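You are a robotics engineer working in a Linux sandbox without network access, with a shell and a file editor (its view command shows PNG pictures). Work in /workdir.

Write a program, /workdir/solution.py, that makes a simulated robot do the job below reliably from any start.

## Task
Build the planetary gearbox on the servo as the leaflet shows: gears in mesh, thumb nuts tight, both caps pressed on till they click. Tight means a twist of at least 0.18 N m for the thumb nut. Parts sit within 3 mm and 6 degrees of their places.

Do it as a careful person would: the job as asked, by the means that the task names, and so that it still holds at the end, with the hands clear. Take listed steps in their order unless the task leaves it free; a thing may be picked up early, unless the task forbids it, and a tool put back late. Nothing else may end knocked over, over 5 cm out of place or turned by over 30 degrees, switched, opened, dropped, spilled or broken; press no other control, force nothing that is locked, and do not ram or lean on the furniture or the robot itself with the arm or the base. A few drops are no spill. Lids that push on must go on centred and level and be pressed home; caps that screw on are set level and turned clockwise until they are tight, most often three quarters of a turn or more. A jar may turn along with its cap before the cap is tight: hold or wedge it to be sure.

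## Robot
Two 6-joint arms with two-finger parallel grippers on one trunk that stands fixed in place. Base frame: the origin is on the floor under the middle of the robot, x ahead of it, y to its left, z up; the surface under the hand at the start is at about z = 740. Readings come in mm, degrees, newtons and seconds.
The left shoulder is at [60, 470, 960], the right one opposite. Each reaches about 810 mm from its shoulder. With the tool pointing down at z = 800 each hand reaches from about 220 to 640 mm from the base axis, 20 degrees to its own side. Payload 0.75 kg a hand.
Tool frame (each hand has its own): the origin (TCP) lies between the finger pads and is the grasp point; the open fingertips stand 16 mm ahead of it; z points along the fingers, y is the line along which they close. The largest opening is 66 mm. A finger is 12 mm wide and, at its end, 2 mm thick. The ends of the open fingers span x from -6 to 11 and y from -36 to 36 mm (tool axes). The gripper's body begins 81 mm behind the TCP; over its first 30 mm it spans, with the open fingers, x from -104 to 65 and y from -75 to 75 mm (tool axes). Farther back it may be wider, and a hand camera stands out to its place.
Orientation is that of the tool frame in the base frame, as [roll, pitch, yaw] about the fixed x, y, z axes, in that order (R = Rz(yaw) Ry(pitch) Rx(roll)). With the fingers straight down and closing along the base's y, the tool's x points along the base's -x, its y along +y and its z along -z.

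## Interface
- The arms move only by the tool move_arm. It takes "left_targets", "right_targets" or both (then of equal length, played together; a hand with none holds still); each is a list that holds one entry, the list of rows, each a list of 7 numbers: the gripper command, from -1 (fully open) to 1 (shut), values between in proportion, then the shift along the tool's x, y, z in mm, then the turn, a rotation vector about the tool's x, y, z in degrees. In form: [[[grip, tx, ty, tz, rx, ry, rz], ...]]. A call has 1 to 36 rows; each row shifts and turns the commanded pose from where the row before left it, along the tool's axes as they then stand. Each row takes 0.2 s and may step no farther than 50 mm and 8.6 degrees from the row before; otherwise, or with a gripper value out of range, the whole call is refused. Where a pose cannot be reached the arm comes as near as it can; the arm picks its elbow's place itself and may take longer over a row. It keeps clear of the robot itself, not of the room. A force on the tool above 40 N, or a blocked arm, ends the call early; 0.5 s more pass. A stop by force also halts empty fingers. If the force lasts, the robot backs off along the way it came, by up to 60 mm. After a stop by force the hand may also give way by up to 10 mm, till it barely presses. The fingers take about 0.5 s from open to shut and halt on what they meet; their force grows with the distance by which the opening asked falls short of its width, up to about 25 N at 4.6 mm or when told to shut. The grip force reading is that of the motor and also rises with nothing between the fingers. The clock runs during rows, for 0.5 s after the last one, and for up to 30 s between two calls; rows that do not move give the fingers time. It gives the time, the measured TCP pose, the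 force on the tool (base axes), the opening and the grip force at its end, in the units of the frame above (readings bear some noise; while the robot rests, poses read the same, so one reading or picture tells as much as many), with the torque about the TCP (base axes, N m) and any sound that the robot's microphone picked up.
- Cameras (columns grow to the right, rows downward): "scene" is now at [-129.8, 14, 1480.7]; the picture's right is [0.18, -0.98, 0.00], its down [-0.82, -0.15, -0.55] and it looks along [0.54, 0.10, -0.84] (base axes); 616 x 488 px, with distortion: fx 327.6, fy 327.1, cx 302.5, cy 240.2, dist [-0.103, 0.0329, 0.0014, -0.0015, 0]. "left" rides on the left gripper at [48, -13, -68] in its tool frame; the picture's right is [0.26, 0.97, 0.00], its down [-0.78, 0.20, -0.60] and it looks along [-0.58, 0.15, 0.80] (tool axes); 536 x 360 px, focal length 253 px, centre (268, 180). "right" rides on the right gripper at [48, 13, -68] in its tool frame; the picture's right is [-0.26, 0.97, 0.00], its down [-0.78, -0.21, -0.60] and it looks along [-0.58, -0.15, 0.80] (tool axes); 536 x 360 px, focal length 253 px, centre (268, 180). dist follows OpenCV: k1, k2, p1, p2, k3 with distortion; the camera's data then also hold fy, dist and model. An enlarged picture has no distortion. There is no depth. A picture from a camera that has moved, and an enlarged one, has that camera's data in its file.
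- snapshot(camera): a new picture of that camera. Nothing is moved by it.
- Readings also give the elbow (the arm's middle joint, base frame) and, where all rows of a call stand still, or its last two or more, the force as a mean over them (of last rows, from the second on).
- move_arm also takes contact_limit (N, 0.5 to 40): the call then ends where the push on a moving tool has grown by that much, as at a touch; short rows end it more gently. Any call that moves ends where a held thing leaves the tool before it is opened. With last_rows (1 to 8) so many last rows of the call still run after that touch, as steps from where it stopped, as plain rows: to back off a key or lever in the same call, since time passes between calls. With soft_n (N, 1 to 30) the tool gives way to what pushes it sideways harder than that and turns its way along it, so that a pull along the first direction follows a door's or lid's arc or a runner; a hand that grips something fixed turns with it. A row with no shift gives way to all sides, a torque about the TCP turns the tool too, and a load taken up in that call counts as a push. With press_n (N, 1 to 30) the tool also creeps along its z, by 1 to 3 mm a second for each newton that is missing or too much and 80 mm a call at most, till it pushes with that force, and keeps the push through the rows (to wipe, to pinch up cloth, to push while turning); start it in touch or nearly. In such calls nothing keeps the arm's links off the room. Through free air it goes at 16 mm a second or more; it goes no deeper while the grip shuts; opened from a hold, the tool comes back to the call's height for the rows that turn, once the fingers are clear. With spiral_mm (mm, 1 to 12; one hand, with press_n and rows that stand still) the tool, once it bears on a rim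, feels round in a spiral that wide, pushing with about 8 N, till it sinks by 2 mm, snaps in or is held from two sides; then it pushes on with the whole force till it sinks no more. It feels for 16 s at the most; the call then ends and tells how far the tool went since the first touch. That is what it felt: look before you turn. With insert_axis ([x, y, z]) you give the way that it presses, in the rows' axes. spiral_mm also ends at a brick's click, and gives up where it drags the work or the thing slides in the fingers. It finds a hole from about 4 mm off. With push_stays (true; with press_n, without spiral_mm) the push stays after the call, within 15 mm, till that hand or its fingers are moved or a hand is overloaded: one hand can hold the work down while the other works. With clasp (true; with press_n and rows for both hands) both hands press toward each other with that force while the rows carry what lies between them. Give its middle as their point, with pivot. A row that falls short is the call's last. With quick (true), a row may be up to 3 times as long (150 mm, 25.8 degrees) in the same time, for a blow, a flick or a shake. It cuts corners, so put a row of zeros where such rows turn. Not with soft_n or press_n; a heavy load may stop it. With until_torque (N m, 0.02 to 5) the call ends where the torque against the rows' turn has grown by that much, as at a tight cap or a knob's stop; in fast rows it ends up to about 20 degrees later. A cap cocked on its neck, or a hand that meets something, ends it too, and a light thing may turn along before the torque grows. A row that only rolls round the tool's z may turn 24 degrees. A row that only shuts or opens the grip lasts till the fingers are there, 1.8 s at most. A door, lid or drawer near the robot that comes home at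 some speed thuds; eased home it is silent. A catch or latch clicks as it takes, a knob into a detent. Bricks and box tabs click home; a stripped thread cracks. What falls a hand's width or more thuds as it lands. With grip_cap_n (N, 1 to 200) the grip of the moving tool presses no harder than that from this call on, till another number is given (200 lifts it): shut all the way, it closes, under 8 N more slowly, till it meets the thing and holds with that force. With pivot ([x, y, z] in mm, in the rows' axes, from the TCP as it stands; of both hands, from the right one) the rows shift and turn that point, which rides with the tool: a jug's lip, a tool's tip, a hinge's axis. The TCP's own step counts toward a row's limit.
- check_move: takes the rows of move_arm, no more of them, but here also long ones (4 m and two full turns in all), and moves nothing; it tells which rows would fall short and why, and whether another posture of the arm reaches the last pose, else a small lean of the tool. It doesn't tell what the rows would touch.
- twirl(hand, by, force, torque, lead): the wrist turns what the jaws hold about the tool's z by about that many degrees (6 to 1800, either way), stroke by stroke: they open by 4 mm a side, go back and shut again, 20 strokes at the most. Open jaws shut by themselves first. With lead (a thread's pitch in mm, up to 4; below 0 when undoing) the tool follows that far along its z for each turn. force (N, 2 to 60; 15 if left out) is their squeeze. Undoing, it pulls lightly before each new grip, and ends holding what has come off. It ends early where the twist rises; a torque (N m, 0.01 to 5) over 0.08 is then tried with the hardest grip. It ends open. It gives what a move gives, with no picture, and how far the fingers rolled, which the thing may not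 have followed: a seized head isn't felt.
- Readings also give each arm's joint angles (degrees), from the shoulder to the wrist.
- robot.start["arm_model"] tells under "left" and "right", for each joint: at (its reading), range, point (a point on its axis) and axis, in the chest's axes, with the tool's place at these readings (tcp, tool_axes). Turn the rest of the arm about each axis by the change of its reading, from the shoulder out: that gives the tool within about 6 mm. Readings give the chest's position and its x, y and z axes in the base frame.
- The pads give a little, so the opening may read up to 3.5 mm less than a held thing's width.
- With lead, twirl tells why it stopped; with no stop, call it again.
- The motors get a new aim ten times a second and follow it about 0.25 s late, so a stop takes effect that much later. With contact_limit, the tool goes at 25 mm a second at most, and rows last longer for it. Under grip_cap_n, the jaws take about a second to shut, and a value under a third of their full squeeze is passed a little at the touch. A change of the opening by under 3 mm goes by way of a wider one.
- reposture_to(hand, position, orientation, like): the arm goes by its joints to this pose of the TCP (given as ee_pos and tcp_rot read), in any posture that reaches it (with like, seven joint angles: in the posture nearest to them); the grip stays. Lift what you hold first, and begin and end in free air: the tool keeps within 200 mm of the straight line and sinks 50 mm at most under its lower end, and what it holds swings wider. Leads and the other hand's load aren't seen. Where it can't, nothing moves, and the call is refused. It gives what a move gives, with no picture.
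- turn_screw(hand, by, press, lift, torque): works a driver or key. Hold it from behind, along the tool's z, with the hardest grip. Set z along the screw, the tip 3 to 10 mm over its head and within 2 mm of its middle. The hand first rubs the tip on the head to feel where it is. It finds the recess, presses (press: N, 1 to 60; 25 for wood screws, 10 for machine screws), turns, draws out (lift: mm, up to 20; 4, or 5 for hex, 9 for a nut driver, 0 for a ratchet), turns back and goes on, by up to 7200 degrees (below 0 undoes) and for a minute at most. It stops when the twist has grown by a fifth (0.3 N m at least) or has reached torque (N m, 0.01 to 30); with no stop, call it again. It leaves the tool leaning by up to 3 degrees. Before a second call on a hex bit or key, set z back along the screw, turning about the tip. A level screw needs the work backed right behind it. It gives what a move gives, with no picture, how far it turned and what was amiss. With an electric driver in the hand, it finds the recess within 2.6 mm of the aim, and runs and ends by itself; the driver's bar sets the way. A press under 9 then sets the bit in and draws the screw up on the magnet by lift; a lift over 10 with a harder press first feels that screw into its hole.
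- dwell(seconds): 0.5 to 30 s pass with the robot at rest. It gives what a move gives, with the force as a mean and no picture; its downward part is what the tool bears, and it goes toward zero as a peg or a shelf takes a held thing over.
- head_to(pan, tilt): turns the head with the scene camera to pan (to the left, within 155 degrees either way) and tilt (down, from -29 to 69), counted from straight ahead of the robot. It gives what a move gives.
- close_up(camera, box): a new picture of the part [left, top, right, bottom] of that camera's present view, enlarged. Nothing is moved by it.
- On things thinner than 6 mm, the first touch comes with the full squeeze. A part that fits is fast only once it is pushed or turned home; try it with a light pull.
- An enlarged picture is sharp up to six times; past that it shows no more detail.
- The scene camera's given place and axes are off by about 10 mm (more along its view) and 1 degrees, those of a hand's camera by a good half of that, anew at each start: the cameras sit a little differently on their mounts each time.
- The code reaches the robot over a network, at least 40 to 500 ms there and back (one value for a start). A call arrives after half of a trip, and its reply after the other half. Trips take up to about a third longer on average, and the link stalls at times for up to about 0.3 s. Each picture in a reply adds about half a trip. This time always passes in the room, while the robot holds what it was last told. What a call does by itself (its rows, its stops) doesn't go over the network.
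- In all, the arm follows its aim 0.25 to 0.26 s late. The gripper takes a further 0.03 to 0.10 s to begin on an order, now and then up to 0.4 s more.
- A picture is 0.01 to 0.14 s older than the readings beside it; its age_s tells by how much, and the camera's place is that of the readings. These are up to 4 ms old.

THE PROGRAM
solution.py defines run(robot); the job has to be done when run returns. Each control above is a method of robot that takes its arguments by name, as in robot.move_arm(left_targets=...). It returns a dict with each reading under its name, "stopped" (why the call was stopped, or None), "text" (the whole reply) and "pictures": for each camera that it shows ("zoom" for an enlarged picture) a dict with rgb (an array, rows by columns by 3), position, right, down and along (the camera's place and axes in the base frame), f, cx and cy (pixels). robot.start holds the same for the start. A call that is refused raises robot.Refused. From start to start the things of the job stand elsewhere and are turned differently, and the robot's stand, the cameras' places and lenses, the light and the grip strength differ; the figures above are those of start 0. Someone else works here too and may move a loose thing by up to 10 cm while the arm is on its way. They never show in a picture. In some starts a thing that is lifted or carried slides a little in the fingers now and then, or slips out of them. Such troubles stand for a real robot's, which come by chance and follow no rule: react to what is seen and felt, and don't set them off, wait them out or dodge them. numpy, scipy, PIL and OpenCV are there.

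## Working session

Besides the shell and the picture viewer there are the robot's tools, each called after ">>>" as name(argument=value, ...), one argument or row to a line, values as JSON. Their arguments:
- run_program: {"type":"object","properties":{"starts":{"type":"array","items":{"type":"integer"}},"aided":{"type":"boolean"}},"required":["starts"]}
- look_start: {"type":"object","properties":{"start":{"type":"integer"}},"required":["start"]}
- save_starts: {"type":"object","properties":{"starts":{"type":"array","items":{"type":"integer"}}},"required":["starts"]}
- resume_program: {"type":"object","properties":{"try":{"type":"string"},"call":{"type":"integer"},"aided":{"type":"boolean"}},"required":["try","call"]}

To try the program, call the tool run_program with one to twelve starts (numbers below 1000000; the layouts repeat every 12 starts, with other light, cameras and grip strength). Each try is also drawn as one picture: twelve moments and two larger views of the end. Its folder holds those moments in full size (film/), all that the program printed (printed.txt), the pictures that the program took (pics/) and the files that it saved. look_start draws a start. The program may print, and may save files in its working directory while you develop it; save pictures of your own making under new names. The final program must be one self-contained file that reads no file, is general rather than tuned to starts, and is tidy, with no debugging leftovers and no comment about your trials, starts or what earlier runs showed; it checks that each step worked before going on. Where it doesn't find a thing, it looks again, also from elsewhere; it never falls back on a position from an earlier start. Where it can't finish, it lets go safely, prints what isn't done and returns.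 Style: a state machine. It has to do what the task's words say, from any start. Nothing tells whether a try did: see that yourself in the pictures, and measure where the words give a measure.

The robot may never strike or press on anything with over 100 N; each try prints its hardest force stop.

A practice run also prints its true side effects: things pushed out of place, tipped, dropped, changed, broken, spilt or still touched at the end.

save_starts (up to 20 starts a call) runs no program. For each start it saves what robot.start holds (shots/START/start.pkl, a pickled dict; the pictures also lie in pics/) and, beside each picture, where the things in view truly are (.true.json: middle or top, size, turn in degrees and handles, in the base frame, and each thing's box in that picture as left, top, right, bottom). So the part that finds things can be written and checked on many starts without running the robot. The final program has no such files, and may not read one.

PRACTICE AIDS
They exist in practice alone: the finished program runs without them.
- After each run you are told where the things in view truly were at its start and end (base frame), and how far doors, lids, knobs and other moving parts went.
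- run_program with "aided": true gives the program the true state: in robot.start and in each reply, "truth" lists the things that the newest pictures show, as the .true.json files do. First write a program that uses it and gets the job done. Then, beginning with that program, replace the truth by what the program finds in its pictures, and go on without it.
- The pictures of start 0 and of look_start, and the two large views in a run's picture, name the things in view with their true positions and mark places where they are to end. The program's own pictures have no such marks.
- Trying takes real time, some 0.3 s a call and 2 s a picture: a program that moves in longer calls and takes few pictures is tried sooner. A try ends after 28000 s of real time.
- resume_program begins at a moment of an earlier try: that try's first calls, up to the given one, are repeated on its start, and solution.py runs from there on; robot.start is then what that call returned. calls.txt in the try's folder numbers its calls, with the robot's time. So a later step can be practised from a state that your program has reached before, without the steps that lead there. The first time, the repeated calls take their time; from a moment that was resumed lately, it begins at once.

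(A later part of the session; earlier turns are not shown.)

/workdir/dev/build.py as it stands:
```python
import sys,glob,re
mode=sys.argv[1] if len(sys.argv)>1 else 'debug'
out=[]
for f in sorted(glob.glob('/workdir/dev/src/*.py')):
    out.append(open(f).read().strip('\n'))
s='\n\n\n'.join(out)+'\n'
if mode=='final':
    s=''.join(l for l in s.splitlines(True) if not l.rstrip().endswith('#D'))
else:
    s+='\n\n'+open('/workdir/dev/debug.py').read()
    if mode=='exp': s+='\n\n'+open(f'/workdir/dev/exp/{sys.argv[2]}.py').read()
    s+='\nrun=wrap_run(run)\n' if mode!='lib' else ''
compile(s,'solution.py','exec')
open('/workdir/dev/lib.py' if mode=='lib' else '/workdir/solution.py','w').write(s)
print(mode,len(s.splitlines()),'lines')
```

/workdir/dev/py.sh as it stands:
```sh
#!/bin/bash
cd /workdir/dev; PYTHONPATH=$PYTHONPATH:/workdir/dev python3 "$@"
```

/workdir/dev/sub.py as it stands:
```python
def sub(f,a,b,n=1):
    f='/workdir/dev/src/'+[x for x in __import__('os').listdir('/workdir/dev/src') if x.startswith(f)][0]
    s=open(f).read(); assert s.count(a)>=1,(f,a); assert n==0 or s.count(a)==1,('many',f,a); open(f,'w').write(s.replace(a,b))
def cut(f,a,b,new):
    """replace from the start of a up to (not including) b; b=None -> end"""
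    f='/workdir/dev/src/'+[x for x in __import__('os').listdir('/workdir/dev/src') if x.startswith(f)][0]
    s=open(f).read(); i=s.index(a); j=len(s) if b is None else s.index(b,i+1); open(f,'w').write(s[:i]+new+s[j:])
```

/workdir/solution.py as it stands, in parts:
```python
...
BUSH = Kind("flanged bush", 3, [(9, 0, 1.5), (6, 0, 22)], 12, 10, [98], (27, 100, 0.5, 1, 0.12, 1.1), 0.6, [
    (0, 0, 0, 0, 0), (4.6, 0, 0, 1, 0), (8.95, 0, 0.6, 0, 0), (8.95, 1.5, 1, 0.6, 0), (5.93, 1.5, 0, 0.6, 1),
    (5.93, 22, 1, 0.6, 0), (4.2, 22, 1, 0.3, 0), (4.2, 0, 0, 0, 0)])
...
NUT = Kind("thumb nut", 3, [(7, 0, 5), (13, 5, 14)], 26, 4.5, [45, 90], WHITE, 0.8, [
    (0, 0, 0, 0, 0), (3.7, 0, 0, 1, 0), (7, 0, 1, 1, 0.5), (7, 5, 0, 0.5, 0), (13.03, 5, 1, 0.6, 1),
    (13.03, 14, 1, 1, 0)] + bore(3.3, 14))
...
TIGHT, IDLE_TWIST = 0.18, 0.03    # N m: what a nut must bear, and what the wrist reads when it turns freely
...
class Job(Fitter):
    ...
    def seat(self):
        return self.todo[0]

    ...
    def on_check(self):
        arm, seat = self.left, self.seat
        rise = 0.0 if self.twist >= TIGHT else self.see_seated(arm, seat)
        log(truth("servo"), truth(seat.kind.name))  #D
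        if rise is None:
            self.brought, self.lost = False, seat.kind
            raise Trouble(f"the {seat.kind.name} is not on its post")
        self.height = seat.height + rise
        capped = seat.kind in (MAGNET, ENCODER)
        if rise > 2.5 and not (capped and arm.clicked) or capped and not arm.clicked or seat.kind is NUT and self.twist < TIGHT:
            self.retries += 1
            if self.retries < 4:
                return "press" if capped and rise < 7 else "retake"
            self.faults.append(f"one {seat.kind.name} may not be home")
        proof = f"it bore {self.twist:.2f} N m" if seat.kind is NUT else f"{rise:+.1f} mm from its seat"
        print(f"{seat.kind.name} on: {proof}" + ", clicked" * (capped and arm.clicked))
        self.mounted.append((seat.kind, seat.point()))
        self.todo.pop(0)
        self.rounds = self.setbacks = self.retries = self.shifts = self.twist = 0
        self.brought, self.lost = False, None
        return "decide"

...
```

```bash
cd /workdir; cat dev/lg.sh; for s in 217 224 225; do echo == $s; f=$(ls runs/033_start$s/*.txt | grep -v -e printed -e calls); echo $f; grep -n -B16 "TROUBLE the left hand is held" $f | cut -c1-220; done; grep -h "seated flanged bush" runs/033_*/log.txt | cut -c1-200 | head -60
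```

```text
#!/bin/bash
# lg.sh RUN [from call] [extra pattern to drop]
awk -v a=${2:-0} '$1+0>=a || $1!~/^[0-9]+$/' /workdir/runs/$1/log.txt | grep -v "settle\|==${3:+\\|$3}" | cut -c1-${W:-190}
== 217
runs/033_start217/log.txt runs/033_start217/replies.txt
runs/033_start217/log.txt-229- 294  585.9 servo 0.68 0.59 shift [-0.75 -0.11  0.94  0.25  0.44 -0.21]
runs/033_start217/log.txt-230- 295  585.9 seated planet gear 0.61 121.99 0.83 [ 0.26 -0.2   0.18] 1.26
runs/033_start217/log.txt-231- 295  585.9 [('gearbox s', [465.0, 256.0, 794.0], 0, -88.0)] [('planet ge', [661.0, 122.0, 760.0], 0, 75.0), ('planet ge', [450.0, 281.0, 809.0], 0, -17.0), ('planet ge', [494.0, 256.0, 809.
runs/033_start217/log.txt-232- 295  585.9 == decide
runs/033_start217/log.txt-233- 295  585.9 == pick
runs/033_start217/log.txt-234- 295  585.9 grasp left planet gear [664.63 116.12 757.3 ] -30.34 34 5.23 land
runs/033_start217/log.txt-235- 298  597.4 inspect planet gear 0.63 moved [1.3  0.19 0.35] lean 0.58 z 0.62 ('planet ge', [661.0, 122.0, 760.0], 0, 75.0)
runs/033_start217/log.txt-236- 299  600.7    settle [-2.77  0.81 -3.56] 0.64 [-0.13  0.06 -0.57  0.36 -0.1  -0.43] [-1  1 -1  1  1 -1]
runs/033_start217/log.txt-237- 300  602.0    settle [-2.37  0.6  -3.45] 0.59 [-0.12 -0.04 -0.37  0.35 -0.16 -0.42] [-1  1 -1  1  1 -1]
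runs/033_start217/log.txt-238- 301  603.4    settle [ 0.48 -0.58 -0.47] 0.27 [-0.07 -0.51  1.04  0.23 -0.78 -0.19] [-1  1 -1  1  1 -1]
runs/033_start217/log.txt-239- 302  605.5    settle [-0.53  0.75 -2.15] 0.55 [-0.01 -0.42  0.66  0.19 -0.77 -0.11] [-1  1 -1  1 -1 -1]
runs/033_start217/log.txt-240- 303  607.2    settle [-1.67  0.89  0.15] 0.37 [ 0.02  0.43 -0.72 -0.13 -0.01 -0.09] [-1 -1  1  1 -1 -1]
runs/033_start217/log.txt-241- 304  608.9    settle [-0.12 -0.3  -2.07] 0.19 [ 0.   -0.23  0.04 -0.15  0.21 -0.04] [-1  1 -1  1 -1 -1]
runs/033_start217/log.txt-242- 305  610.6    settle [-1.63  1.37 -2.75] 0.64 [ 0.05 -0.12 -0.04 -0.08 -0.48  0.06] [-1 -1  1  1 -1 -1]
runs/033_start217/log.txt-243- 306  612.0    settle [ 2.83 -1.32  4.91] 0.37 [ 0.03 -0.29  1.41 -0.05 -0.75  0.02] [-1 -1 -1  1 -1 -1]
runs/033_start217/log.txt-244- 307  613.4    settle [ 1.18 -0.32  3.94] 0.49 [ 0.03  0.43 -0.3  -0.01  0.35  0.04] [-1 -1  1  1 -1 -1]
runs/033_start217/log.txt:245: 308  615.3 TROUBLE the left hand is held off its aim
== 224
runs/033_start224/log.txt runs/033_start224/replies.txt
runs/033_start224/log.txt-335- 399  677.6 == check
runs/033_start224/log.txt-336- 400  677.6 servo 0.73 0.54 shift [-0.41 -0.49  0.52  0.13  0.31  0.1 ]
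runs/033_start224/log.txt-337- 401  677.6 seated spacer sleeve 0.73 121.44 0.42 [-0.05  0.19 -0.52] 0.44
runs/033_start224/log.txt-338- 401  677.6 [('gearbox s', [460.0, 208.0, 794.0], 0, -89.0)] [('spacer sl', [490.0, 264.0, 808.0], 0, -104.0), ('spacer sl', [647.0, 126.0, 764.0], 0, 48.0), ('spacer sl', [396.0, 207.0, 808
runs/033_start224/log.txt-339- 401  677.6 == decide
runs/033_start224/log.txt-340- 401  677.6 == pick
runs/033_start224/log.txt-341- 401  677.6 grasp left spacer sleeve [647.36 125.09 761.11] -30.43 24 6.71 land
runs/033_start224/log.txt-342- 404  685.9 inspect spacer sleeve 0.79 moved [ 0.57 -0.43 -1.1 ] lean 0.52 z -1.66 ('spacer sl', [647.0, 126.0, 764.0], 0, 48.0)
runs/033_start224/log.txt-343- 405  687.6    settle [-2.01  1.19 -1.96] 0.54 [-0.04  0.17 -0.56  0.15 -0.13 -0.03] [-1  1 -1  1  1 -1]
runs/033_start224/log.txt-344- 406  688.6    settle [-0.49  0.16 -1.27] 0.33 [-0.02 -0.38  0.6   0.06 -0.55  0.  ] [-1  1 -1  1  1 -1]
runs/033_start224/log.txt-345- 407  690.5    settle [ 0.59 -1.24 -1.2 ] 0.12 [-0.04 -0.92  1.64 -0.11 -0.78 -0.  ] [-1  1 -1  1 -1 -1]
runs/033_start224/log.txt-346- 408  692.1    settle [-1.72  0.98 -4.8 ] 0.69 [ 0.05 -0.56  0.39 -0.19 -0.51  0.19] [-1 -1  1  1 -1 -1]
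runs/033_start224/log.txt-347- 409  693.1    settle [ 0.5  -0.32  1.53] 0.32 [ 0.06  0.25 -0.29 -0.24  0.28  0.3 ] [-1 -1  1  1 -1 -1]
runs/033_start224/log.txt-348- 410  694.8    settle [-2.25  1.11 -5.49] 0.71 [ 0.05 -0.23 -0.41 -0.24  0.02  0.46] [-1  1  1  1 -1 -1]
runs/033_start224/log.txt-349- 411  696.6    settle [ 3.97 -1.5   6.15] 0.89 [ 0.07 -0.26  1.45 -0.04 -0.3   0.07] [-1 -1 -1  1 -1 -1]
runs/033_start224/log.txt-350- 412  697.6    settle [ 0.94 -0.29  2.68] 0.37 [ 0.03  0.26 -0.09 -0.04  0.14  0.25] [ 1 -1  1  1 -1 -1]
runs/033_start224/log.txt:351: 413  699.3 TROUBLE the left hand is held off its aim
== 225
runs/033_start225/log.txt runs/033_start225/replies.txt
runs/033_start225/log.txt-359- 419  850.7 lower spacer sleeve 40.50 0.00 foot [ 1.1   0.29 43.31] lean 0.23 [-1.8  2.7 11. ] 13.80
runs/033_start225/log.txt-360- 421  856.0 == check
runs/033_start225/log.txt-361- 422  856.0 servo 0.65 0.54 shift [-0.2   0.73  0.69  0.34  0.43 -0.12]
runs/033_start225/log.txt-362- 423  856.0 seated spacer sleeve 0.72 119.02 0.39 [ 0.22  0.18 -1.49] 0.53
runs/033_start225/log.txt-363- 423  856.0 [('gearbox s', [464.0, 162.0, 794.0], 0, -90.0)] [('spacer sl', [401.0, 162.0, 808.0], 0, -143.0), ('spacer sl', [677.0, 91.0, 764.0], 0, 166.0), ('spacer sl', [497.0, 217.0, 808
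runs/033_start225/log.txt-364- 423  856.0 == decide
runs/033_start225/log.txt-365- 423  856.0 == pick
runs/033_start225/log.txt-366- 423  856.0 grasp left spacer sleeve [679.74  91.62 762.38] -31.40 42 6.55 land
runs/033_start225/log.txt-367- 426  865.5 inspect spacer sleeve 0.78 moved [ 0.32  0.1  -0.46] lean 0.46 z -0.60 ('spacer sl', [677.0, 91.0, 764.0], 0, 166.0)
runs/033_start225/log.txt-368- 427  868.4    settle [-1.02  1.02 -2.98] 0.37 [ 0.01 -0.09 -0.23  0.13 -0.04 -0.06] [ 1  1 -1 -1  1  1]
runs/033_start225/log.txt-369- 428  870.2    settle [-3.07  1.61 -3.74] 0.67 [-0.01  0.35 -1.14 -0.03  0.12  0.14] [ 1  1 -1  1  1 -1]
runs/033_start225/log.txt-370- 429  871.5    settle [-2.97  1.51 -3.64] 0.66 [-0.02  0.32 -1.06 -0.03  0.09  0.13] [ 1  1 -1  1  1 -1]
runs/033_start225/log.txt-371- 430  872.8    settle [-1.1   0.16 -2.66] 0.34 [-0.03 -0.12 -0.15 -0.01  0.01  0.2 ] [ 1  1 -1  1  1 -1]
runs/033_start225/log.txt-372- 431  874.5    settle [ 0.05 -0.69  2.12] 0.27 [-0.03  0.22 -0.1  -0.1   0.04  0.27] [ 1 -1 -1  1  1 -1]
runs/033_start225/log.txt-373- 432  876.1    settle [-1.44  0.26 -2.01] 0.60 [ 0.01 -0.08  0.01 -0.33 -0.4   0.61] [-1  1 -1  1  1 -1]
runs/033_start225/log.txt-374- 433  877.5    settle [-1.14  0.27 -2.21] 0.50 [ 0.02 -0.18  0.14 -0.33 -0.4   0.12] [-1  1 -1  1  1  1]
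runs/033_start225/log.txt:375: 434  879.3 TROUBLE the left hand is held off its aim
 168  280.9 seated flanged bush 0.57 80.24 1.00 [-0.9   0.28  2.74] 0.77
 183  317.2 seated flanged bush 0.62 93.36 1.00 [ 0.32  0.02 -1.49] 0.60
 223  383.7 seated flanged bush 0.68 110.82 1.00 [ 0.15  0.01 -0.11] 0.27
 283  486.1 seated flanged bush 0.69 114.92 1.00 [0.2  1.12 1.54] 0.51
 149  228.9 seated flanged bush 0.69 112.25 1.00 [-0.79 -0.17  2.25] 0.75
 172  276.2 seated flanged bush 0.65 101.20 0.97 [-0.48  0.47 -1.07] 0.11
 191  309.4 seated flanged bush 0.68 112.08 1.00 [0.17 0.46 0.59] 0.20
 177  335.3 seated flanged bush 0.67 109.32 1.00 [-0.87 -0.24  2.14] 0.50
 215  421.8 seated flanged bush 0.62 92.38 0.96 [-0.31 -0.03  1.02] 0.98
 252  497.6 seated flanged bush 0.78 140.66 1.00 [-0.14  0.22 -0.53] 0.43
 144  216.4 seated flanged bush 0.71 120.92 1.00 [-0.75 -0.45  2.54] 0.59
 160  252.4 seated flanged bush 0.73 126.44 1.00 [-0.6  -0.34  2.63] 0.66
 173  285.0 seated flanged bush 0.74 127.58 1.00 [-0.7  -0.34  2.66] 0.55
 188  319.5 seated flanged bush 0.74 129.15 1.00 [-0.5  -0.33  2.62] 0.63
 209  355.3 seated flanged bush 0.67 106.81 1.00 [-0.34  0.04 -1.31] 0.10
 230  390.5 seated flanged bush 0.74 130.19 1.00 [0.26 0.16 0.21] 0.38
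 133  227.7 seated flanged bush 0.70 118.55 1.00 [-0.12  0.1  -0.45] 0.35
 153  271.6 seated flanged bush 0.75 132.76 1.00 [-0.05 -0.27 -0.41] 0.51
 175  307.5 seated flanged bush 0.75 131.66 1.00 [0.37 0.75 1.7 ] 0.29
 178  342.6 seated flanged bush 0.67 106.66 1.00 [-0.97 -0.27  2.22] 0.42
 198  382.9 seated flanged bush 0.61 87.65 1.00 [-0.09 -0.01 -1.2 ] 0.10
 220  428.9 seated flanged bush 0.74 128.83 1.00 [ 0.26  0.05 -0.19] 0.36
 122  201.0 seated flanged bush 0.70 118.56 1.00 [-0.06 -0.05 -0.64] 0.08
 145  239.8 seated flanged bush 0.80 146.41 1.00 [ 0.24 -0.04 -0.27] 0.54
 180  299.6 seated flanged bush 0.75 131.73 1.00 [0.49 0.96 2.03] 0.33
 159  283.0 seated flanged bush 0.64 99.30 1.00 [-0.31 -0.05 -0.04] 0.29
 180  325.3 seated flanged bush 0.72 124.34 1.00 [ 0.1  -0.59  0.68] 0.40
 200  364.4 seated flanged bush 0.71 119.00 1.00 [0.64 0.87 1.92] 0.40
 135  218.9 seated flanged bush 0.77 138.72 1.00 [-0.47 -0.41  1.76] 0.37
 158  261.4 seated flanged bush 0.78 141.08 1.00 [-0.09 -0.11 -0.57] 0.31
 220  361.9 seated flanged bush 0.79 141.66 1.00 [-0.31  0.37  0.47] 0.21
 156  296.3 seated flanged bush 0.76 134.73 1.00 [-0.76 -0.11  1.56] 0.39
 177  338.3 seated flanged bush 0.76 134.41 1.00 [ 0.07  0.06 -0.8 ] 0.23
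 217  415.5 seated flanged bush 0.76 133.16 1.00 [-0.04  0.52 -0.13] 0.25
 158  244.8 seated flanged bush 0.75 130.14 1.00 [-0.71  0.12  1.68] 0.62
 202  319.1 seated flanged bush 0.69 115.64 1.00 [ 0.28 -0.52  0.71] 0.33
 238  376.7 seated flanged bush 0.71 119.75 1.00 [-0.18  0.37  0.46] 0.22
 138  229.8 seated flanged bush 0.60 88.38 0.92 [-0.25 -0.16  1.13] 0.52
 175  294.5 seated flanged bush 0.73 125.83 1.00 [ 0.45 -0.08 -0.29] 0.51
 214  360.9 seated flanged bush 0.68 111.22 1.00 [0.42 0.57 2.51] 0.71
 226  393.8 seated flanged bush 0.68 112.61 1.00 [0.34 0.68 2.39] 0.74
```

```bash
cd /workdir/dev; cat src/80_cell*
```

```text
# ---------------------------------------------------------------- seeing and handling parts

HEAD_PAN, HEAD_TILT = 10, 50
PARKS = {"left": np.array([330.0, 480.0, 1000.0]), "right": np.array([330.0, -400.0, 1000.0])}
TILES = [(x, y) for x in (350, 620) for y in (380, 100, -180)]


class Load:
    """A part in a hand, with its pose in the tool's frame."""

    def __init__(self, kind, pose, width):
        self.kind, self.pose, self.width = kind, pose, width

    @property
    def straight(self):
        """Whether its axis lies along the fingers, foot first."""
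        return self.pose[2, 2] < -0.96


class Cell:
    """The robot, what it knows of the scene, and the steps that move loose parts about."""

    def __init__(self, robot):
        self.robot = robot
        self.arms = self.left, self.right = Arm(robot, "left"), Arm(robot, "right")
        self.scene = Camera(robot, "scene", robot.start["pictures"]["scene"])
        self.eye = self.servo = self.bench = self.lost = None
        self.mounted, self.parts, self.ghosts, self.failures, self.reserved = [], [], [], [], []

    def missing(self, kind):
        """How many parts of a kind are not yet on the servo."""
        return kind.count - sum(other is kind for other, _ in self.mounted)

    def likeliest(self, kind):
        """The surest sightings of a kind, no more than there can be loose parts of it."""
        return sorted((part for part in self.parts if part.kind is kind), key=lambda part: -part.score)[:self.missing(kind)]

    def nearer_arm(self, point):
        return min(self.arms, key=lambda arm: arm.distance(point))

    def reach(self, part):
        return self.nearer_arm(part.middle).distance(part.middle)

    def clutter(self, without=None):
        return [post for part in self.parts if part is not without for post in bulk(part)]

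    def space(self, without=None):
        return Space(self.bench, servo_bulk(self.servo) + self.clutter(without))

    def space_round(self, part):
        """What a hand must keep clear of to take a part."""
        servo = servo_pieces(self.servo, self.mounted) if part.aboard else servo_bulk(self.servo)
        return Space(self.bench, servo + self.clutter(part), self.failures)

    # getting to know the scene

    def calibrate(self):
        """Finds the servo, then the errors of cameras and joints from pictures of it and of the fingers."""
        fingers = {}
        for arm in self.arms:
            arm.synchronise()
            sights = []
            for width in (26, OPEN_WIDTH):
                arm.jaws(width)
                view = arm.camera.look(arm.mount, (0, 0, -6), 14 + 0.3 * width)
                sights.insert(0, (view, Fingers(arm.width)))
            fingers[arm] = fit_fingers(sights, arm.mount)
            log("fingers", fingers[arm].score)  #D
            arm.move(arm.stance(PARKS[arm.side]))
        self.robot.head_to(pan=HEAD_PAN, tilt=HEAD_TILT)
        self.eye = camera_pose(self.robot.snapshot(camera="scene")["pictures"]["scene"])
        shape = servo_shape()
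        view, close, fit = self.find_servo(TABLE_HEIGHT + BOARD_THICKNESS, 20)
        servo = self.eye @ fit.pose
        self.scene.grey = view.grey = plate_colour(close, servo)
        calibration = Calibration(self.arms, self.eye, frame(servo[:3, 3], rot("z", bearing(servo[:3, 0]))), fit)
        for arm in self.arms:
            calibration.add_fingers(arm, fingers[arm])
        calibration.solve()
        for arm in self.arms:
            greys = []
            for pose in viewpoints(arm, calibration.servo[:3, 3] + (0, 0, 55), 7 if arm is self.left else 5):
                arm.move(pose)
                near = arm.look(calibration.servo[:3, 3] + (0, 0, 55), 125)
                seen = [inv(near.eye) @ calibration.servo @ frame(axes=rot("z", yaw)) for yaw in (-4, 0, 4)]
                fit = fit_servo(near, [near.eye @ scaled(pose, factor) for pose in seen for factor in (0.95, 1, 1.05)],
                                shape, doubt([30, 30, 30, 5, 5, 5]), 45)
                log("view", fit.score, fit.share)  #D
                if fit.score > 0.36:
                    calibration.add_servo(arm, arm.joints, fit)
                    greys.append(plate_colour(near, near.eye @ fit.pose))
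            arm.camera.grey = np.median(greys, axis=0)
            arm.move(arm.stance(PARKS[arm.side]))
        calibration.solve()
        log("calibration", calibration.values[12:], calibration.servo[:3, 3])  #D
        self.eye = view.eye = calibration.eye
        self.servo = calibration.servo
        self.bench = Bench(view, self.servo)

    def find_servo(self, height, slack):
        """Searches the bench for the servo with the scene camera. Returns a wide view, a close one and the fit in that."""
        shape = servo_shape(self.mounted)
        view = self.scene.look(self.eye, (480, 100, height), 400)
        seeds = [frame((x, y, height), rot("z", yaw))
                 for x in (400, 520, 640) for y in range(-120, 361, 120) for yaw in range(0, 120, 20)]
        servo = self.eye @ fit_servo(view, seeds, shape, doubt([40, 40, 0.4 * slack, 1, 1, 15]), 80).pose
        close = self.scene.look(self.eye, servo[:3, 3] + (0, 0, 45), 120)
        fit = fit_servo(close, [servo @ frame(axes=rot("z", yaw)) for yaw in range(-60, 60, 6)], shape,
                        doubt([40, 40, slack, 0.1 * slack, 0.1 * slack, 10]), 15)
        log("find servo", fit.score, fit.share, (self.eye @ fit.pose)[:3, 3], bearing((self.eye @ fit.pose)[:3, 0]))  #D
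        if fit.score < 0.3:
            raise Trouble("the servo is not to be seen")
        return view, close, fit

    def track_servo(self):
        """Notes where the servo stands, if it has been moved."""
        view = self.scene.look(self.eye, self.servo[:3, 3] + (0, 0, 45), 120)
        self.servo[2, 3] = self.bench.top
        fit = fit_servo(view, [self.servo], servo_shape(self.mounted), doubt([5, 5, 2, 0.5, 0.5, 3]), 5)
        log("track servo", fit.score, fit.share, gap(self.servo, self.eye @ fit.pose))  #D
        if fit.score < 0.45 or norm(gap(self.servo, self.eye @ fit.pose)[:2]) > 5:
            servo = self.eye @ self.find_servo(self.bench.top, 2)[2].pose
            yaw = bearing(self.servo[:3, 0]) + wrap(bearing(servo[:3, 0]) - bearing(self.servo[:3, 0]), 120)
            self.servo = frame((*servo[:2, 3], self.bench.top), rot("z", yaw))

    def park(self, arm):
        if norm(arm.tool[:3, 3] - PARKS[arm.side]) > 40:
            self.travel(arm, arm.stance(PARKS[arm.side]))

    def servo_hull(self):
        top = max([PLATE_TOP] + [z + kind.height for kind, (_, _, z) in self.mounted])
        return place(self.servo, drum((67, 0), (SERVO_RADIUS, 38), (SERVO_RADIUS, top)))

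    def mask_servo(self, view):
        studs = [drum((4, PLATE_TOP), (4, STUD_TOP)) + (*polar(STUD_CIRCLE, angle), 0) for angle in (60, 180, 300)]
        for piece in [self.servo_hull()] + [place(self.servo, stud) for stud in studs]:
            view.blank(place(inv(view.eye), piece), 2)

    def survey(self):
        """Looks over the whole bench for loose parts; those that the servo hides are kept in mind."""
        for arm in self.arms:
            self.park(arm)
        self.track_servo()
        self.bench.track(self.scene.look(self.eye, (480, 100, self.bench.top), 400), 8, 50)
        found = []
        for x, y in TILES:
            view = self.scene.look(self.eye, (x, y, self.bench.top), 170)
            self.mask_servo(view)
            found += [part for kind in KINDS if self.missing(kind) for part in spot_parts(view, kind, self.bench)]
        found = sift(self.discount(found), self.eye[:3, 3], 0.2)
        shade = cv2.convexHull(view.pixels(self.servo_hull()).astype(np.float32))
        for old in self.parts:
            again = [part for part in found if part.kind is old.kind and part.apart(old.middle) < 18]
            hidden_by_servo = cv2.pointPolygonTest(shade, view.pixels(old.middle[None])[0].tolist(), True) > -8
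            if old.inspected if again else hidden_by_servo:
                found = [part for part in found if part not in again] + [old]
        self.parts = found
        self.parts = [part for part in found if part.score > 0.45 or part in self.likeliest(part.kind) and self.reach(part) < 730]
        log("survey", *["%s%s %.2f;" % (p.kind.name[:7], p.middle.round(), p.score) for p in self.parts])  #D

    def discount(self, parts):
        """Lowers the score of parts that a closer look has failed to find before."""
        for part in parts:
            part.score *= 0.6 ** sum(ghost.kind is part.kind and ghost.apart(part.middle) < 12 for ghost in self.ghosts)
        return parts

    def mask_mounted(self, view, kind):
        for point in [point for other, point in self.mounted if other is kind]:
            for piece in kind.pieces:
                view.blank(place(inv(view.eye) @ self.servo @ frame(point), piece), 1)

    def hunt(self, kind):
        """Looks from two sides for a part that has fallen on the servo."""
        arm, found = self.left, []
        top = self.servo_hull()[:, 2].max() - self.servo[2, 3]
        levels = np.arange(PLATE_TOP, top + 10, 16) + min(kind.radius, kind.height) / 2
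        middles = place(self.servo, [(*polar(radius, angle), level) for level in levels
                                     for radius, angle in [(0, 0)] + [(48, angle) for angle in range(0, 360, 60)]])
        for roll in (-75, 75):
            self.travel(arm, arm.within_reach(arm.stance(place(self.servo, (0, 0, 185)), 0, roll) @ frame((25, 0, 0))))
            self.see_servo(arm, (0, 0, 60), 5)
            view = arm.look(place(self.servo, (0, 0, 60)), 85)
            self.mask_mounted(view, kind)
            found.append(fit_fallen(view, kind, middles, 30))
            shot("hunt", view, [(kind.shape, inv(view.eye) @ found[-1].pose)], kind=kind.name, servo=self.servo, mounted=[(k.name, p) for k, p in self.mounted], truth=truth())  #D
            log("hunt", found[-1].score, found[-1].evidence, found[-1].middle, lean(found[-1].pose), truth(kind.name))  #D
        best = max(self.discount(found), key=lambda part: part.score)
        best.aboard = best.apart(self.servo[:3, 3]) < SERVO_RADIUS + 5 and best.middle[2] > self.servo[2, 3] + PLATE_TOP
        if best.aboard and best.score > (0.42 if norm(found[0].middle - found[1].middle) < 9 else 0.62):
            self.parts = [part for part in self.parts if not part.aboard] + [best]

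    def lookouts(self, offset):
        """Arms and tool poses from which their cameras see behind the servo, then the whole bench."""
        for angle in (-30, 30):
            side = bearing(self.servo[:3, 3] - self.eye[:3, 3]) + angle + offset / 4
            point = self.servo[:3, 3] + np.r_[polar(125, side), 190]
            roll = np.clip(wrap(side + 180 - bearing(point - self.left.shoulder)), -150, 150)
            yield self.left, self.left.within_reach(self.left.stance(point, 15, roll))
        for x, y in itertools.product((NEAR_EDGE, 340, 500, 660), (420, 220, 20, -180)):
            point = np.array([x, y + offset, self.bench.top])
            arm = self.nearer_arm(point)
            near = x == NEAR_EDGE and arm.distance(point) < 400
            short = -40 if near else max(90, arm.distance(point) - 560)
            yield arm, arm.stance(point + np.r_[polar(-short, bearing(point - arm.shoulder)), 190], -25 if near else 10)

    def sweep(self, kind, offset):
        """Looks for a part with the hands' cameras, from places `offset` mm to the side. Tells whether one was found."""
        known, found = [part for part in self.parts if part.kind is not kind], []
        for arm, pose in self.lookouts(offset):
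            arm.grip = -1
            self.travel(arm, pose)
            view = arm.look()
            self.mask_servo(view)
            seen = sift(known + self.discount(spot_parts(view, kind, self.bench, True)), view.eye[:3, 3], 0.3)
            found += [part for part in seen if part.kind is kind and self.reach(part) < 790
                      and view.usable(view.pixels(place(part.pose, kind.hull))).mean() > 0.6]
            shot("sweep", view, [(kind.shape, inv(view.eye) @ part.pose) for part in found], kind=kind.name)  #D
            log("sweep", pose[:3, 3], [(part.middle.round(), round(part.score, 2)) for part in found])  #D
            if any(part.score > 0.55 for part in found):
                break
        self.parts += sorted(found, key=lambda part: -part.score)[:1]
        return bool(found)

    # moving about

    def outline(self, arm):
        """The points of a hand and its load, in the tool's frame."""
        points = hand_points(arm.width)
        return np.vstack([points, place(arm.held.pose, arm.held.kind.hull)]) if arm.held else points

    def travel(self, arm, goal, space=None):
        other = self.right if arm is self.left else self.left
        if norm(goal[:3, 3] - PARKS[arm.side]) > 1:
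            self.park(other)
        arm.synchronise()
        stops = way(arm, arm.tool, goal, space or self.space(), self.outline(arm))
        if stops is None:
            raise Trouble("there is no clear way for the hand")
        arm.move(*stops, step=30 if arm.held else 45)

    def withdraw(self, arm):
        """Lifts a hand clear of things, and notes whether its load is still there."""
        if arm.held and abs(arm.width - arm.held.width) > 6:
            arm.held, self.lost = None, arm.held.kind
        if not arm.held and arm.width < OPEN_WIDTH - 10:
            arm.jaws(arm.width + 8)
        arm.relax()
        low = place(arm.tool, self.outline(arm))[:, 2].min()
        top = self.bench.top + (112 if norm(arm.tool[:2, 3] - self.servo[:2, 3]) < 100 else 45)
        if low < top:
            arm.move(arm.within_reach(raised(arm.tool, top - low)), step=8)

    def inspect(self, arm, part):
        """Looks at a part from close by and notes its pose. Tells whether it is there."""
        kind = part.kind
        view = arm.look(part.middle, kind.radius + 28)
        known = part.pose if part.inspected or part.aboard else None
        if part.aboard:
            self.mask_mounted(view, kind)
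            seen = fit_fallen(view, kind, [part.middle], 12, known)
        else:
            self.mask_servo(view)
            seen = fit_part(view, kind, view.pixels(part.middle[None])[0], self.bench, 20, True, known)
        if kind is SLEEVE and lean(seen.pose) > 60 and seen.pose[:3, 2] @ part.pose[:3, 2] < 0:
            seen.pose = seen.overturned
        shot("part", view, [(kind.shape, inv(view.eye) @ seen.pose)], kind=kind.name, prior=part.pose, known=known, truth=truth(kind.name))  #D
        log("inspect", kind.name, seen.score, "moved", seen.middle - part.middle, "lean", lean(seen.pose), "z", seen.pose[2, 3] - self.bench.top, *[t for t in truth(kind.name) if seen.apart(np.array(t[1])) < 25])  #D
        if seen.score > 0.38:
            part.pose = seen.pose if lean(seen.pose) > 3 else levelled(seen.pose)
            part.score, part.inspected = seen.score, True
        return seen.score > 0.38

    def pick(self, grasp):
        """Takes a part and lifts it."""
        arm, part = grasp.arm, grasp.part
        part.pose = grasp.part_pose
        arm.grip = 1 - 2 * grasp.opening / OPEN_WIDTH
        self.travel(arm, grasp.backed(HOVER), self.space_round(part) if part.aboard else None)
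        if not self.inspect(arm, part):
            self.parts.remove(part)
            self.ghosts.append(part)
            raise Trouble(f"the {part.kind.name} is not where it was seen")
        planned, grasp = grasp, Grasp(arm, part, grasp.yaw, grasp.tilt)
        change = gap(planned.pose, grasp.pose)
        crowded = planned.cost + 20 < grasp.assess(self.space_round(part)) < np.inf
        turned = planned.part_pose[:3, 2] @ part.pose[:3, 2] < 0.9 or grasp.waist != planned.waist
        if norm(change[:3]) > 6 or norm(change[3:]) > 6 or turned or crowded or not arm.reaches(grasp.pose, -2):
            raise Rethink(f"the {part.kind.name} lies otherwise than it seemed")
        self.failures.append(grasp.pose)
        self.close_on(grasp)
        self.failures.pop()
        self.parts.remove(part)
        arm.move(arm.within_reach(grasp.backed(HOVER)), step=12)
        if part.aboard:
            self.withdraw(arm)

    def close_on(self, grasp):
        """Goes down over a part and grips it."""
        arm, part = grasp.arm, grasp.part
        depth = place(part.pose, part.kind.hull)[:, 2].max() - place(grasp.pose, FINGERTIP)[2]
        above = arm.within_reach(grasp.backed(depth + 7))
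        arm.move(above)
        arm.settle(above, 2, 3)
        arm.move(grasp.pose, step=5, ease=2)
        arm.settle(grasp.pose, 2.5 if part.aboard else 1.0 if part.kind is NUT else 1.4, 3.0 if part.aboard else 1.0)
        arm.jaws(0)
        log("gripped", arm.width, arm.reply[arm.side + "_grasp_force"], gap(grasp.pose, arm.tool))  #D
        if not -6 < arm.width - grasp.waist < 2:
            arm.jaws(grasp.opening)
            part.inspected = False
            raise Trouble(f"the fingers missed the {part.kind.name}")
        pose = inv(arm.tool) @ part.pose
        pose[1, 3] = (inv(grasp.pose) @ part.pose)[1, 3]
        arm.held = Load(part.kind, pose, arm.width)

    def see_load(self, arm):
        """Measures how the held part sits in the fingers."""
        load = arm.held
        kind = load.kind
        view = arm.look(place(arm.tool @ load.pose, (0, 0, kind.height / 2)), kind.radius + 14)
        grip = frame(place(inv(load.pose), (0, 0, 12)), load.pose[:3, :3].T)
        prior = inv(arm.mount) @ load.pose
        if kind is RING:
            spread, slides = doubt([1.5, 0.5, 0.7, 0.7, 2, 2], grip), [0]
        else:
            spread, slides = doubt([2, 0.5, 2, 1, 3, 3], grip), [-3, 0, 3]
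        fit = search(view, kind.shape, [prior @ frame((0, 0, slide)) for slide in slides], spread, 6)[0]
        if fit.score < 0.62:
            slips = [grip @ nudge([0, 0, slide, 0, swing, 0]) @ inv(grip)
                     for slide in range(-3, 13, 3) for swing in range(-40, 41, 8)]
            slipped = search(view, kind.shape, [prior @ slip for slip in slips], spread, 10, 6)[0]
            fit = max(fit, slipped, key=lambda fit: fit.evidence)
        shot("load", view, [(kind.shape, fit.pose)], kind=kind.name, prior=prior, mount=arm.mount, width=arm.width)  #D
        log("load", fit.score, fit.share, "shift", carry_over(inv(grip)) @ gap(prior, fit.pose), "pose", (arm.mount @ fit.pose)[:3, 2:].T.ravel())  #D
        if kind is COVER:
            fit = respun(view, fit.pose)
        if fit.score < 0.4:
            raise Trouble(f"the {kind.name} does not show in the fingers")
        load.pose = arm.mount @ fit.pose

    def see_servo(self, arm, point, slack=3.0):
        """Measures the servo's pose as this hand's camera sees it near a point of it."""
        view = arm.look(place(self.servo, np.multiply(point, [0.5, 0.5, 0]) + [0, 0, 60]), 70)
        for piece in arm.held.kind.pieces if arm.held else ():
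            view.blank(place(inv(arm.mount) @ arm.held.pose, piece))
        self.servo[2, 3] = self.bench.top
        shape, spread = servo_shape(self.mounted), doubt([slack, slack, 1, 0.4, 0.4, slack / 2], frame(point))
        fit = fit_servo(view, [self.servo], shape, spread, 2 * slack)
        if fit.score < 0.5:
            turned = [self.servo @ frame(axes=rot("z", yaw)) for yaw in range(-24, 25, 4)]
            fit = max(fit, fit_servo(view, turned, shape, 4 * spread, 25), key=lambda fit: fit.evidence)
        turned = [view.eye @ fit.pose @ frame(axes=rot("z", yaw)) for yaw in range(-30, 31, 2)]
        fit = max(fit, fit_servo(view, turned, shape, spread, 3), key=lambda found: found.evidence + 12 * (found is fit))
        shot("servo", view, [(shape, fit.pose)], prior=self.servo, mounted=[(k.name, p) for k, p in self.mounted])  #D
        log("servo", fit.score, fit.share, "shift", carry_over(frame(-np.array(point))) @ gap(self.servo, view.eye @ fit.pose))  #D
        if fit.score < 0.32:
            raise Trouble("the servo is not where it was")
        self.servo = levelled(view.eye @ fit.pose @ frame(point)) @ frame(-np.array(point))

    def spots(self, part):
        """Level places in the left arm's reach where a part could stand, and the room that other parts leave there."""
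        radius = part.kind.radius + 6 * (lean(part.pose) > OVERTURNED)
        grid = np.array([(x, y, 0.0) for x in range(230, 640, 12) for y in range(-120, 461, 12)])
        grid[:, 2], inland = self.bench.level(grid), self.bench.inland(grid)
        reach = norm(grid[:, :2] - self.left.shoulder[:2], axis=1)
        keep = ((inland > radius + 8) | (inland < -radius - 10)) & (self.bench.clear(grid) > 18 + radius / 2)
        keep &= (reach > 260) & (reach < 562)
        for centre, width in [(self.servo[:3, 3], SERVO_RADIUS + 22)] + self.reserved:
            keep &= norm(grid[:, :2] - centre[:2], axis=1) > width + max(radius, 14) + 4
        grid = grid[keep]
        rooms = [norm(grid[:, :2] - other.middle[:2], axis=1) - other.kind.radius - radius
                 for other in self.parts if other is not part]
        return grid, np.array(rooms + [np.full(len(grid), 99.0)])

    def landing(self, arm, part, grip, start):
        """The cost and the tool's pose for standing a part, held at the pose `grip`, in a free place; or None."""
        space, (spots, rooms) = self.space(part), self.spots(part)
        spots, room = spots[rooms.min(axis=0) > 10], rooms.min(axis=0)[rooms.min(axis=0) > 10]
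        costs = 0.02 * norm(spots - start[:3, 3], axis=1) + 0.25 * np.maximum(36 - room, 0)
        points, roll, foot = hand_points(part.kind.waist + 12), arm.solve(start)[5], footing(part.kind, grip)
        laid, chosen, found = release(part.kind, grip) >= 90, [], []
        for k in np.argsort(costs):
            if len(chosen) < 24 and arm.distance(spots[k]) < 720 and all(norm(spots[k] - spot) > 30 for spot in chosen):
                poses = [frame(spots[k], rot("z", yaw)) @ inv(foot) for yaw in range(0, 360, 15)]
                poses = [(max(awkwardness(arm, pose), awkwardness(arm, backed(pose, HOVER))), pose) for pose in poses]
                poses = [(cost + costs[k] + max(space.crowding(backed(pose, back), points) for back in (0, 25, HOVER))
                          + 0.01 * abs(arm.solve(pose)[5] - roll)
                          + (0.6 * righting(self.left, Part(part.kind, pose @ grip), space) if laid else 0), pose)
                         for cost, pose in poses if cost < np.inf]
                found += poses
                chosen += [spots[k]] * bool(poses)
        points = np.vstack([points, place(grip, part.kind.hull)])
        for cost, pose in sorted(found, key=lambda option: option[0])[:30]:
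            if cost < WORST_GRASP and way(arm, raised(start, 40 * part.aboard), backed(pose, 24), space, points):
                return cost, pose
        return None

    def plan_ferry(self, part):
        """The best grasp, of either arm, with which a part can be stood in a free place."""
        space, best = self.space_round(part), None
        options = [grasp for arm in self.arms for grasp in grasps(arm, part, space)]
        tried = []
        for grasp in sorted(options, key=lambda grasp: grasp.cost):
            if best and grasp.cost + 6 > best[0] or tried.count((grasp.arm, grasp.tilt)) > 1:
                continue
            tried.append((grasp.arm, grasp.tilt))
            landing = self.landing(grasp.arm, part, grasp.grip, grasp.backed(HOVER))
            if landing and (not best or grasp.cost + landing[0] < best[0]):
                best = grasp.cost + landing[0], grasp
        return best

    def squatters(self, arm, part):
        """The loose parts that must go for an arm to have a place to stand a part in. That place is reserved."""
        spots, rooms = self.spots(part)
        far = norm(spots[:, :2] - arm.shoulder[:2], axis=1) > 640
        best = np.argmin((rooms < 20).sum(axis=0) + 9 * far + 0.002 * norm(spots - part.middle, axis=1))
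        self.reserved.append((spots[best], part.kind.radius + 20))
        return [other for other, room in zip((other for other in self.parts if other is not part), rooms) if room[best] < 20]

    def hindrances(self, part):
        """The loose parts that keep a part from being moved, and whether the servo does."""
        for arm in self.arms:
            others = grasps(arm, part, self.space_round(part)) and self.squatters(arm, part)
            if others:
                return others, False
        spaces = [(other, Space(self.bench, bulk(other))) for other in self.parts if other is not part]
        servo, options = Space(self.bench, [] if part.aboard else servo_bulk(self.servo)), []
        for grasp in [grasp for arm in self.arms for grasp in grasps(arm, part, Space(self.bench, []))[:80]]:
            points = grasp.sweep()
            others = [other for other, space in spaces if space.gap_to_things(points) < 5]
            barred = servo.gap_to_things(points) < 5
            if others or barred:
                options.append((grasp.cost + 12 * len(others) + 30 * barred, others, barred))
        return min(options, key=lambda option: option[0])[1:] if options else ([], False)

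    def put_down(self, arm):
        """Stands the held part in a free place."""
        load = arm.held
        part = Part(load.kind, arm.tool @ load.pose)
        landing = self.landing(arm, part, load.pose, arm.tool)
        if not landing:
            raise Trouble(f"there is no place for the {load.kind.name}")
        spot = landing[1] @ footing(load.kind, load.pose)
        log("landing", landing[0], spot[:3, 3], arm.solve(landing[1]))  #D
        self.travel(arm, backed(landing[1], 24))
        self.see_load(arm)
        foot = footing(load.kind, load.pose)
        goal = frame(spot[:3, 3], levelled(arm.tool @ foot)[:3, :3]) @ inv(foot)
        if norm(gap(landing[1], goal)[3:]) > 8:
            raise Rethink(f"the {load.kind.name} has shifted in the fingers")
        arm.move(raised(goal, 6))
        arm.settle(raised(goal, 6), 3, 2, 2)
        arm.move(raised(goal, -2), step=2)
        log("put down", gap(goal, arm.tool), arm.force)  #D
        part.pose = raised(arm.tool, spot[2, 3] - (arm.tool @ foot)[2, 3]) @ load.pose
        if release(load.kind, load.pose) < 90:
            part.pose = frame(spot[:3, 3], rot("z", bearing(part.pose[:3, 0])))
        if arm.force[2] > 10:
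            arm.relax()
        arm.jaws(load.width + 13)
        arm.held = None
        self.parts.append(part)
        arm.move(arm.within_reach(backed(arm.tool, HOVER)), step=15)
```

```bash
cd /workdir/dev; cat > /tmp/e.py <<'EOF'
from sub import *
sub('90', '''        if rise > 2.5 and not (capped and arm.clicked) or capped and not arm.clicked or seat.kind is NUT and self.twist < TIGHT:
''', '''        low = rise <= (4 if seat.kind is BUSH else 2.5)    # a bush is pushed the rest of the way by its planet
        if not (arm.clicked if capped else low and (seat.kind is not NUT or self.twist >= TIGHT)):
''')
EOF
./py.sh /tmp/e.py; python3 build.py final; cd /workdir; python3 -m py_compile solution.py; rm -rf __pycache__; wc solution.py; grep -n -E "#D|log\(|truth|shot\(|checkpoint|open\(|pickle" solution.py; awk 'length>130' solution.py | wc -l; python3 -m pyflakes solution.py 2>&1 | head; sed -n 1,110p solution.py; grep -n "#" solution.py | grep -v "# ---"
```

```text
final 2267 lines
  2267  15044 118097 solution.py
191:        self.tone = np.log(cv2.GaussianBlur(self.rgb.astype(np.float32), (0, 0), 0.8) + 18)
1369:        self.eye = camera_pose(self.robot.snapshot(camera="scene")["pictures"]["scene"])
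0
python3.13: No module named pyflakes
"""Builds the planetary gearbox on the servo, in the leaflet's order.

Units are mm, degrees and newtons; poses are 4 x 4 matrices in the base frame unless named otherwise.
"""
import itertools
import re

import cv2
import numpy as np
from numpy.linalg import inv, norm
from scipy.optimize import least_squares
from scipy.spatial.distance import cdist
from scipy.spatial.transform import Rotation

cv2.setNumThreads(1)

EDGE_SLOPE = 0.04     # step of log brightness per pixel that counts as half an edge
EDGE_NOISE = 3.0      # pixels of doubt per edge point, allowing for errors that neighbours share


class Trouble(Exception):
    """A step did not go as planned."""


class Rethink(Trouble):
    """A closer look has changed what is known of a part."""


# ---------------------------------------------------------------- geometry

def rot(axis, degrees):
    return Rotation.from_euler(axis, degrees, degrees=True).as_matrix()


def rotvec(matrix):
    return np.degrees(Rotation.from_matrix(matrix).as_rotvec())


def frame(position=(0, 0, 0), axes=np.eye(3)):
    pose = np.eye(4)
    pose[:3, :3], pose[:3, 3] = axes, position
    return pose


def nudge(step):
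    """Pose of a small motion: shift in mm, then rotation vector in degrees."""
    return frame(step[:3], cv2.Rodrigues(np.radians(np.asarray(step[3:6], float)))[0])


def gap(a, b):
    """The small motion that leads from pose a to pose b, in a's axes."""
    step = inv(a) @ b
    return np.r_[step[:3, 3], rotvec(step[:3, :3])]


def carry_over(pose):
    """The matrix that restates a small motion of a frame in the axes in which `pose` gives that frame."""
    axes = pose[:3, :3]
    return np.block([[axes, np.radians(np.cross(pose[:3, 3], axes.T).T)], [np.zeros((3, 3)), axes]])


def doubt(deviations, pose=np.eye(4)):
    """Covariance of a small motion, from its standard deviations in the frame that `pose` gives."""
    root = carry_over(pose) * np.asarray(deviations, float)
    return root @ root.T


def place(pose, points):
    return np.asarray(points, float) @ pose[:3, :3].T + pose[:3, 3]


def polar(radius, degrees):
    return radius * np.array([np.cos(np.radians(degrees)), np.sin(np.radians(degrees))])


def bearing(vector):
    return np.degrees(np.arctan2(vector[1], vector[0]))


def wrap(degrees, period=360.0):
    return (degrees + period / 2) % period - period / 2


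def raised(pose, height):
    return frame((0, 0, height)) @ pose


def lean(pose):
    """Angle between a pose's z axis and the vertical."""
    return np.degrees(np.arccos(np.clip(pose[2, 2], -1, 1)))


def levelled(pose):
    return frame(pose[:3, 3], rot("z", bearing(pose[:3, 0])))


def about_y(radians):
    cos, sin = np.cos(radians), np.sin(radians)
    return np.array([[cos, 0, sin], [0, 1, 0], [-sin, 0, cos]])


def about_z(radians):
    cos, sin = np.cos(radians), np.sin(radians)
    return np.array([[cos, -sin, 0], [sin, cos, 0], [0, 0, 1]])


# ---------------------------------------------------------------- fitting models to pictures

class Shape:
    """Upright bodies of revolution, given as (x, y, profile).
17:EDGE_SLOPE = 0.04     # step of log brightness per pixel that counts as half an edge
18:EDGE_NOISE = 3.0      # pixels of doubt per edge point, allowing for errors that neighbours share
428:        self.steady = 0.65 * bearing((0.45 * self.height, drums[0][0]))    # let go at this lean, it drops on its foot
439:# the face of a thumb nut on its rim mirrors the board or the table
529:FRICTION = np.array([0.14, 0, 0.38, 0.18, 0.25, 0.25])    # degrees by which a moving joint trails its command
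530:GIVE = np.array([0, 0.18, 0.28, 0, 0, 0])                 # degrees by which a joint yields to 1 N m
531:SHOULDER_DROOP, SHOULDER_FRICTION, ELBOW_DROOP = -0.00245, 0.00175, -0.38    # the first two per mm of the wrist's reach
552:    # kinematics
609:    # readings
628:    # moves
853:LABEL_MIDDLE, LABEL_HALF = np.array([132.0, 0.0]), np.array([6.0, 50.0])    # the white label on the board
854:NEAR_EDGE = 230.0    # the scene camera does not map the table nearer than this
1218:                self.cost += 0.8 * max(0, abs(wrap(bearing(inv(self.grip)[:3, 0]), 120)) - 26)    # else no stud hole shows
1354:    # getting to know the scene
1513:    # moving about
1759:TIGHT, IDLE_TWIST = 0.18, 0.03    # N m: what a nut must bear, and what the wrist reads when it turns freely
2035:PATIENCE = 12    # so many setbacks with one part end the job
2211:        low = rise <= (4 if seat.kind is BUSH else 2.5)    # a bush is pushed the rest of the way by its planet
```

```bash
cd /workdir; cp solution.py /tmp/final_034.py; cp -r dev/src /tmp/src_034; md5sum solution.py
```

```text
b8d5473c4f1f57b532ebb61dbb987993  solution.py
```

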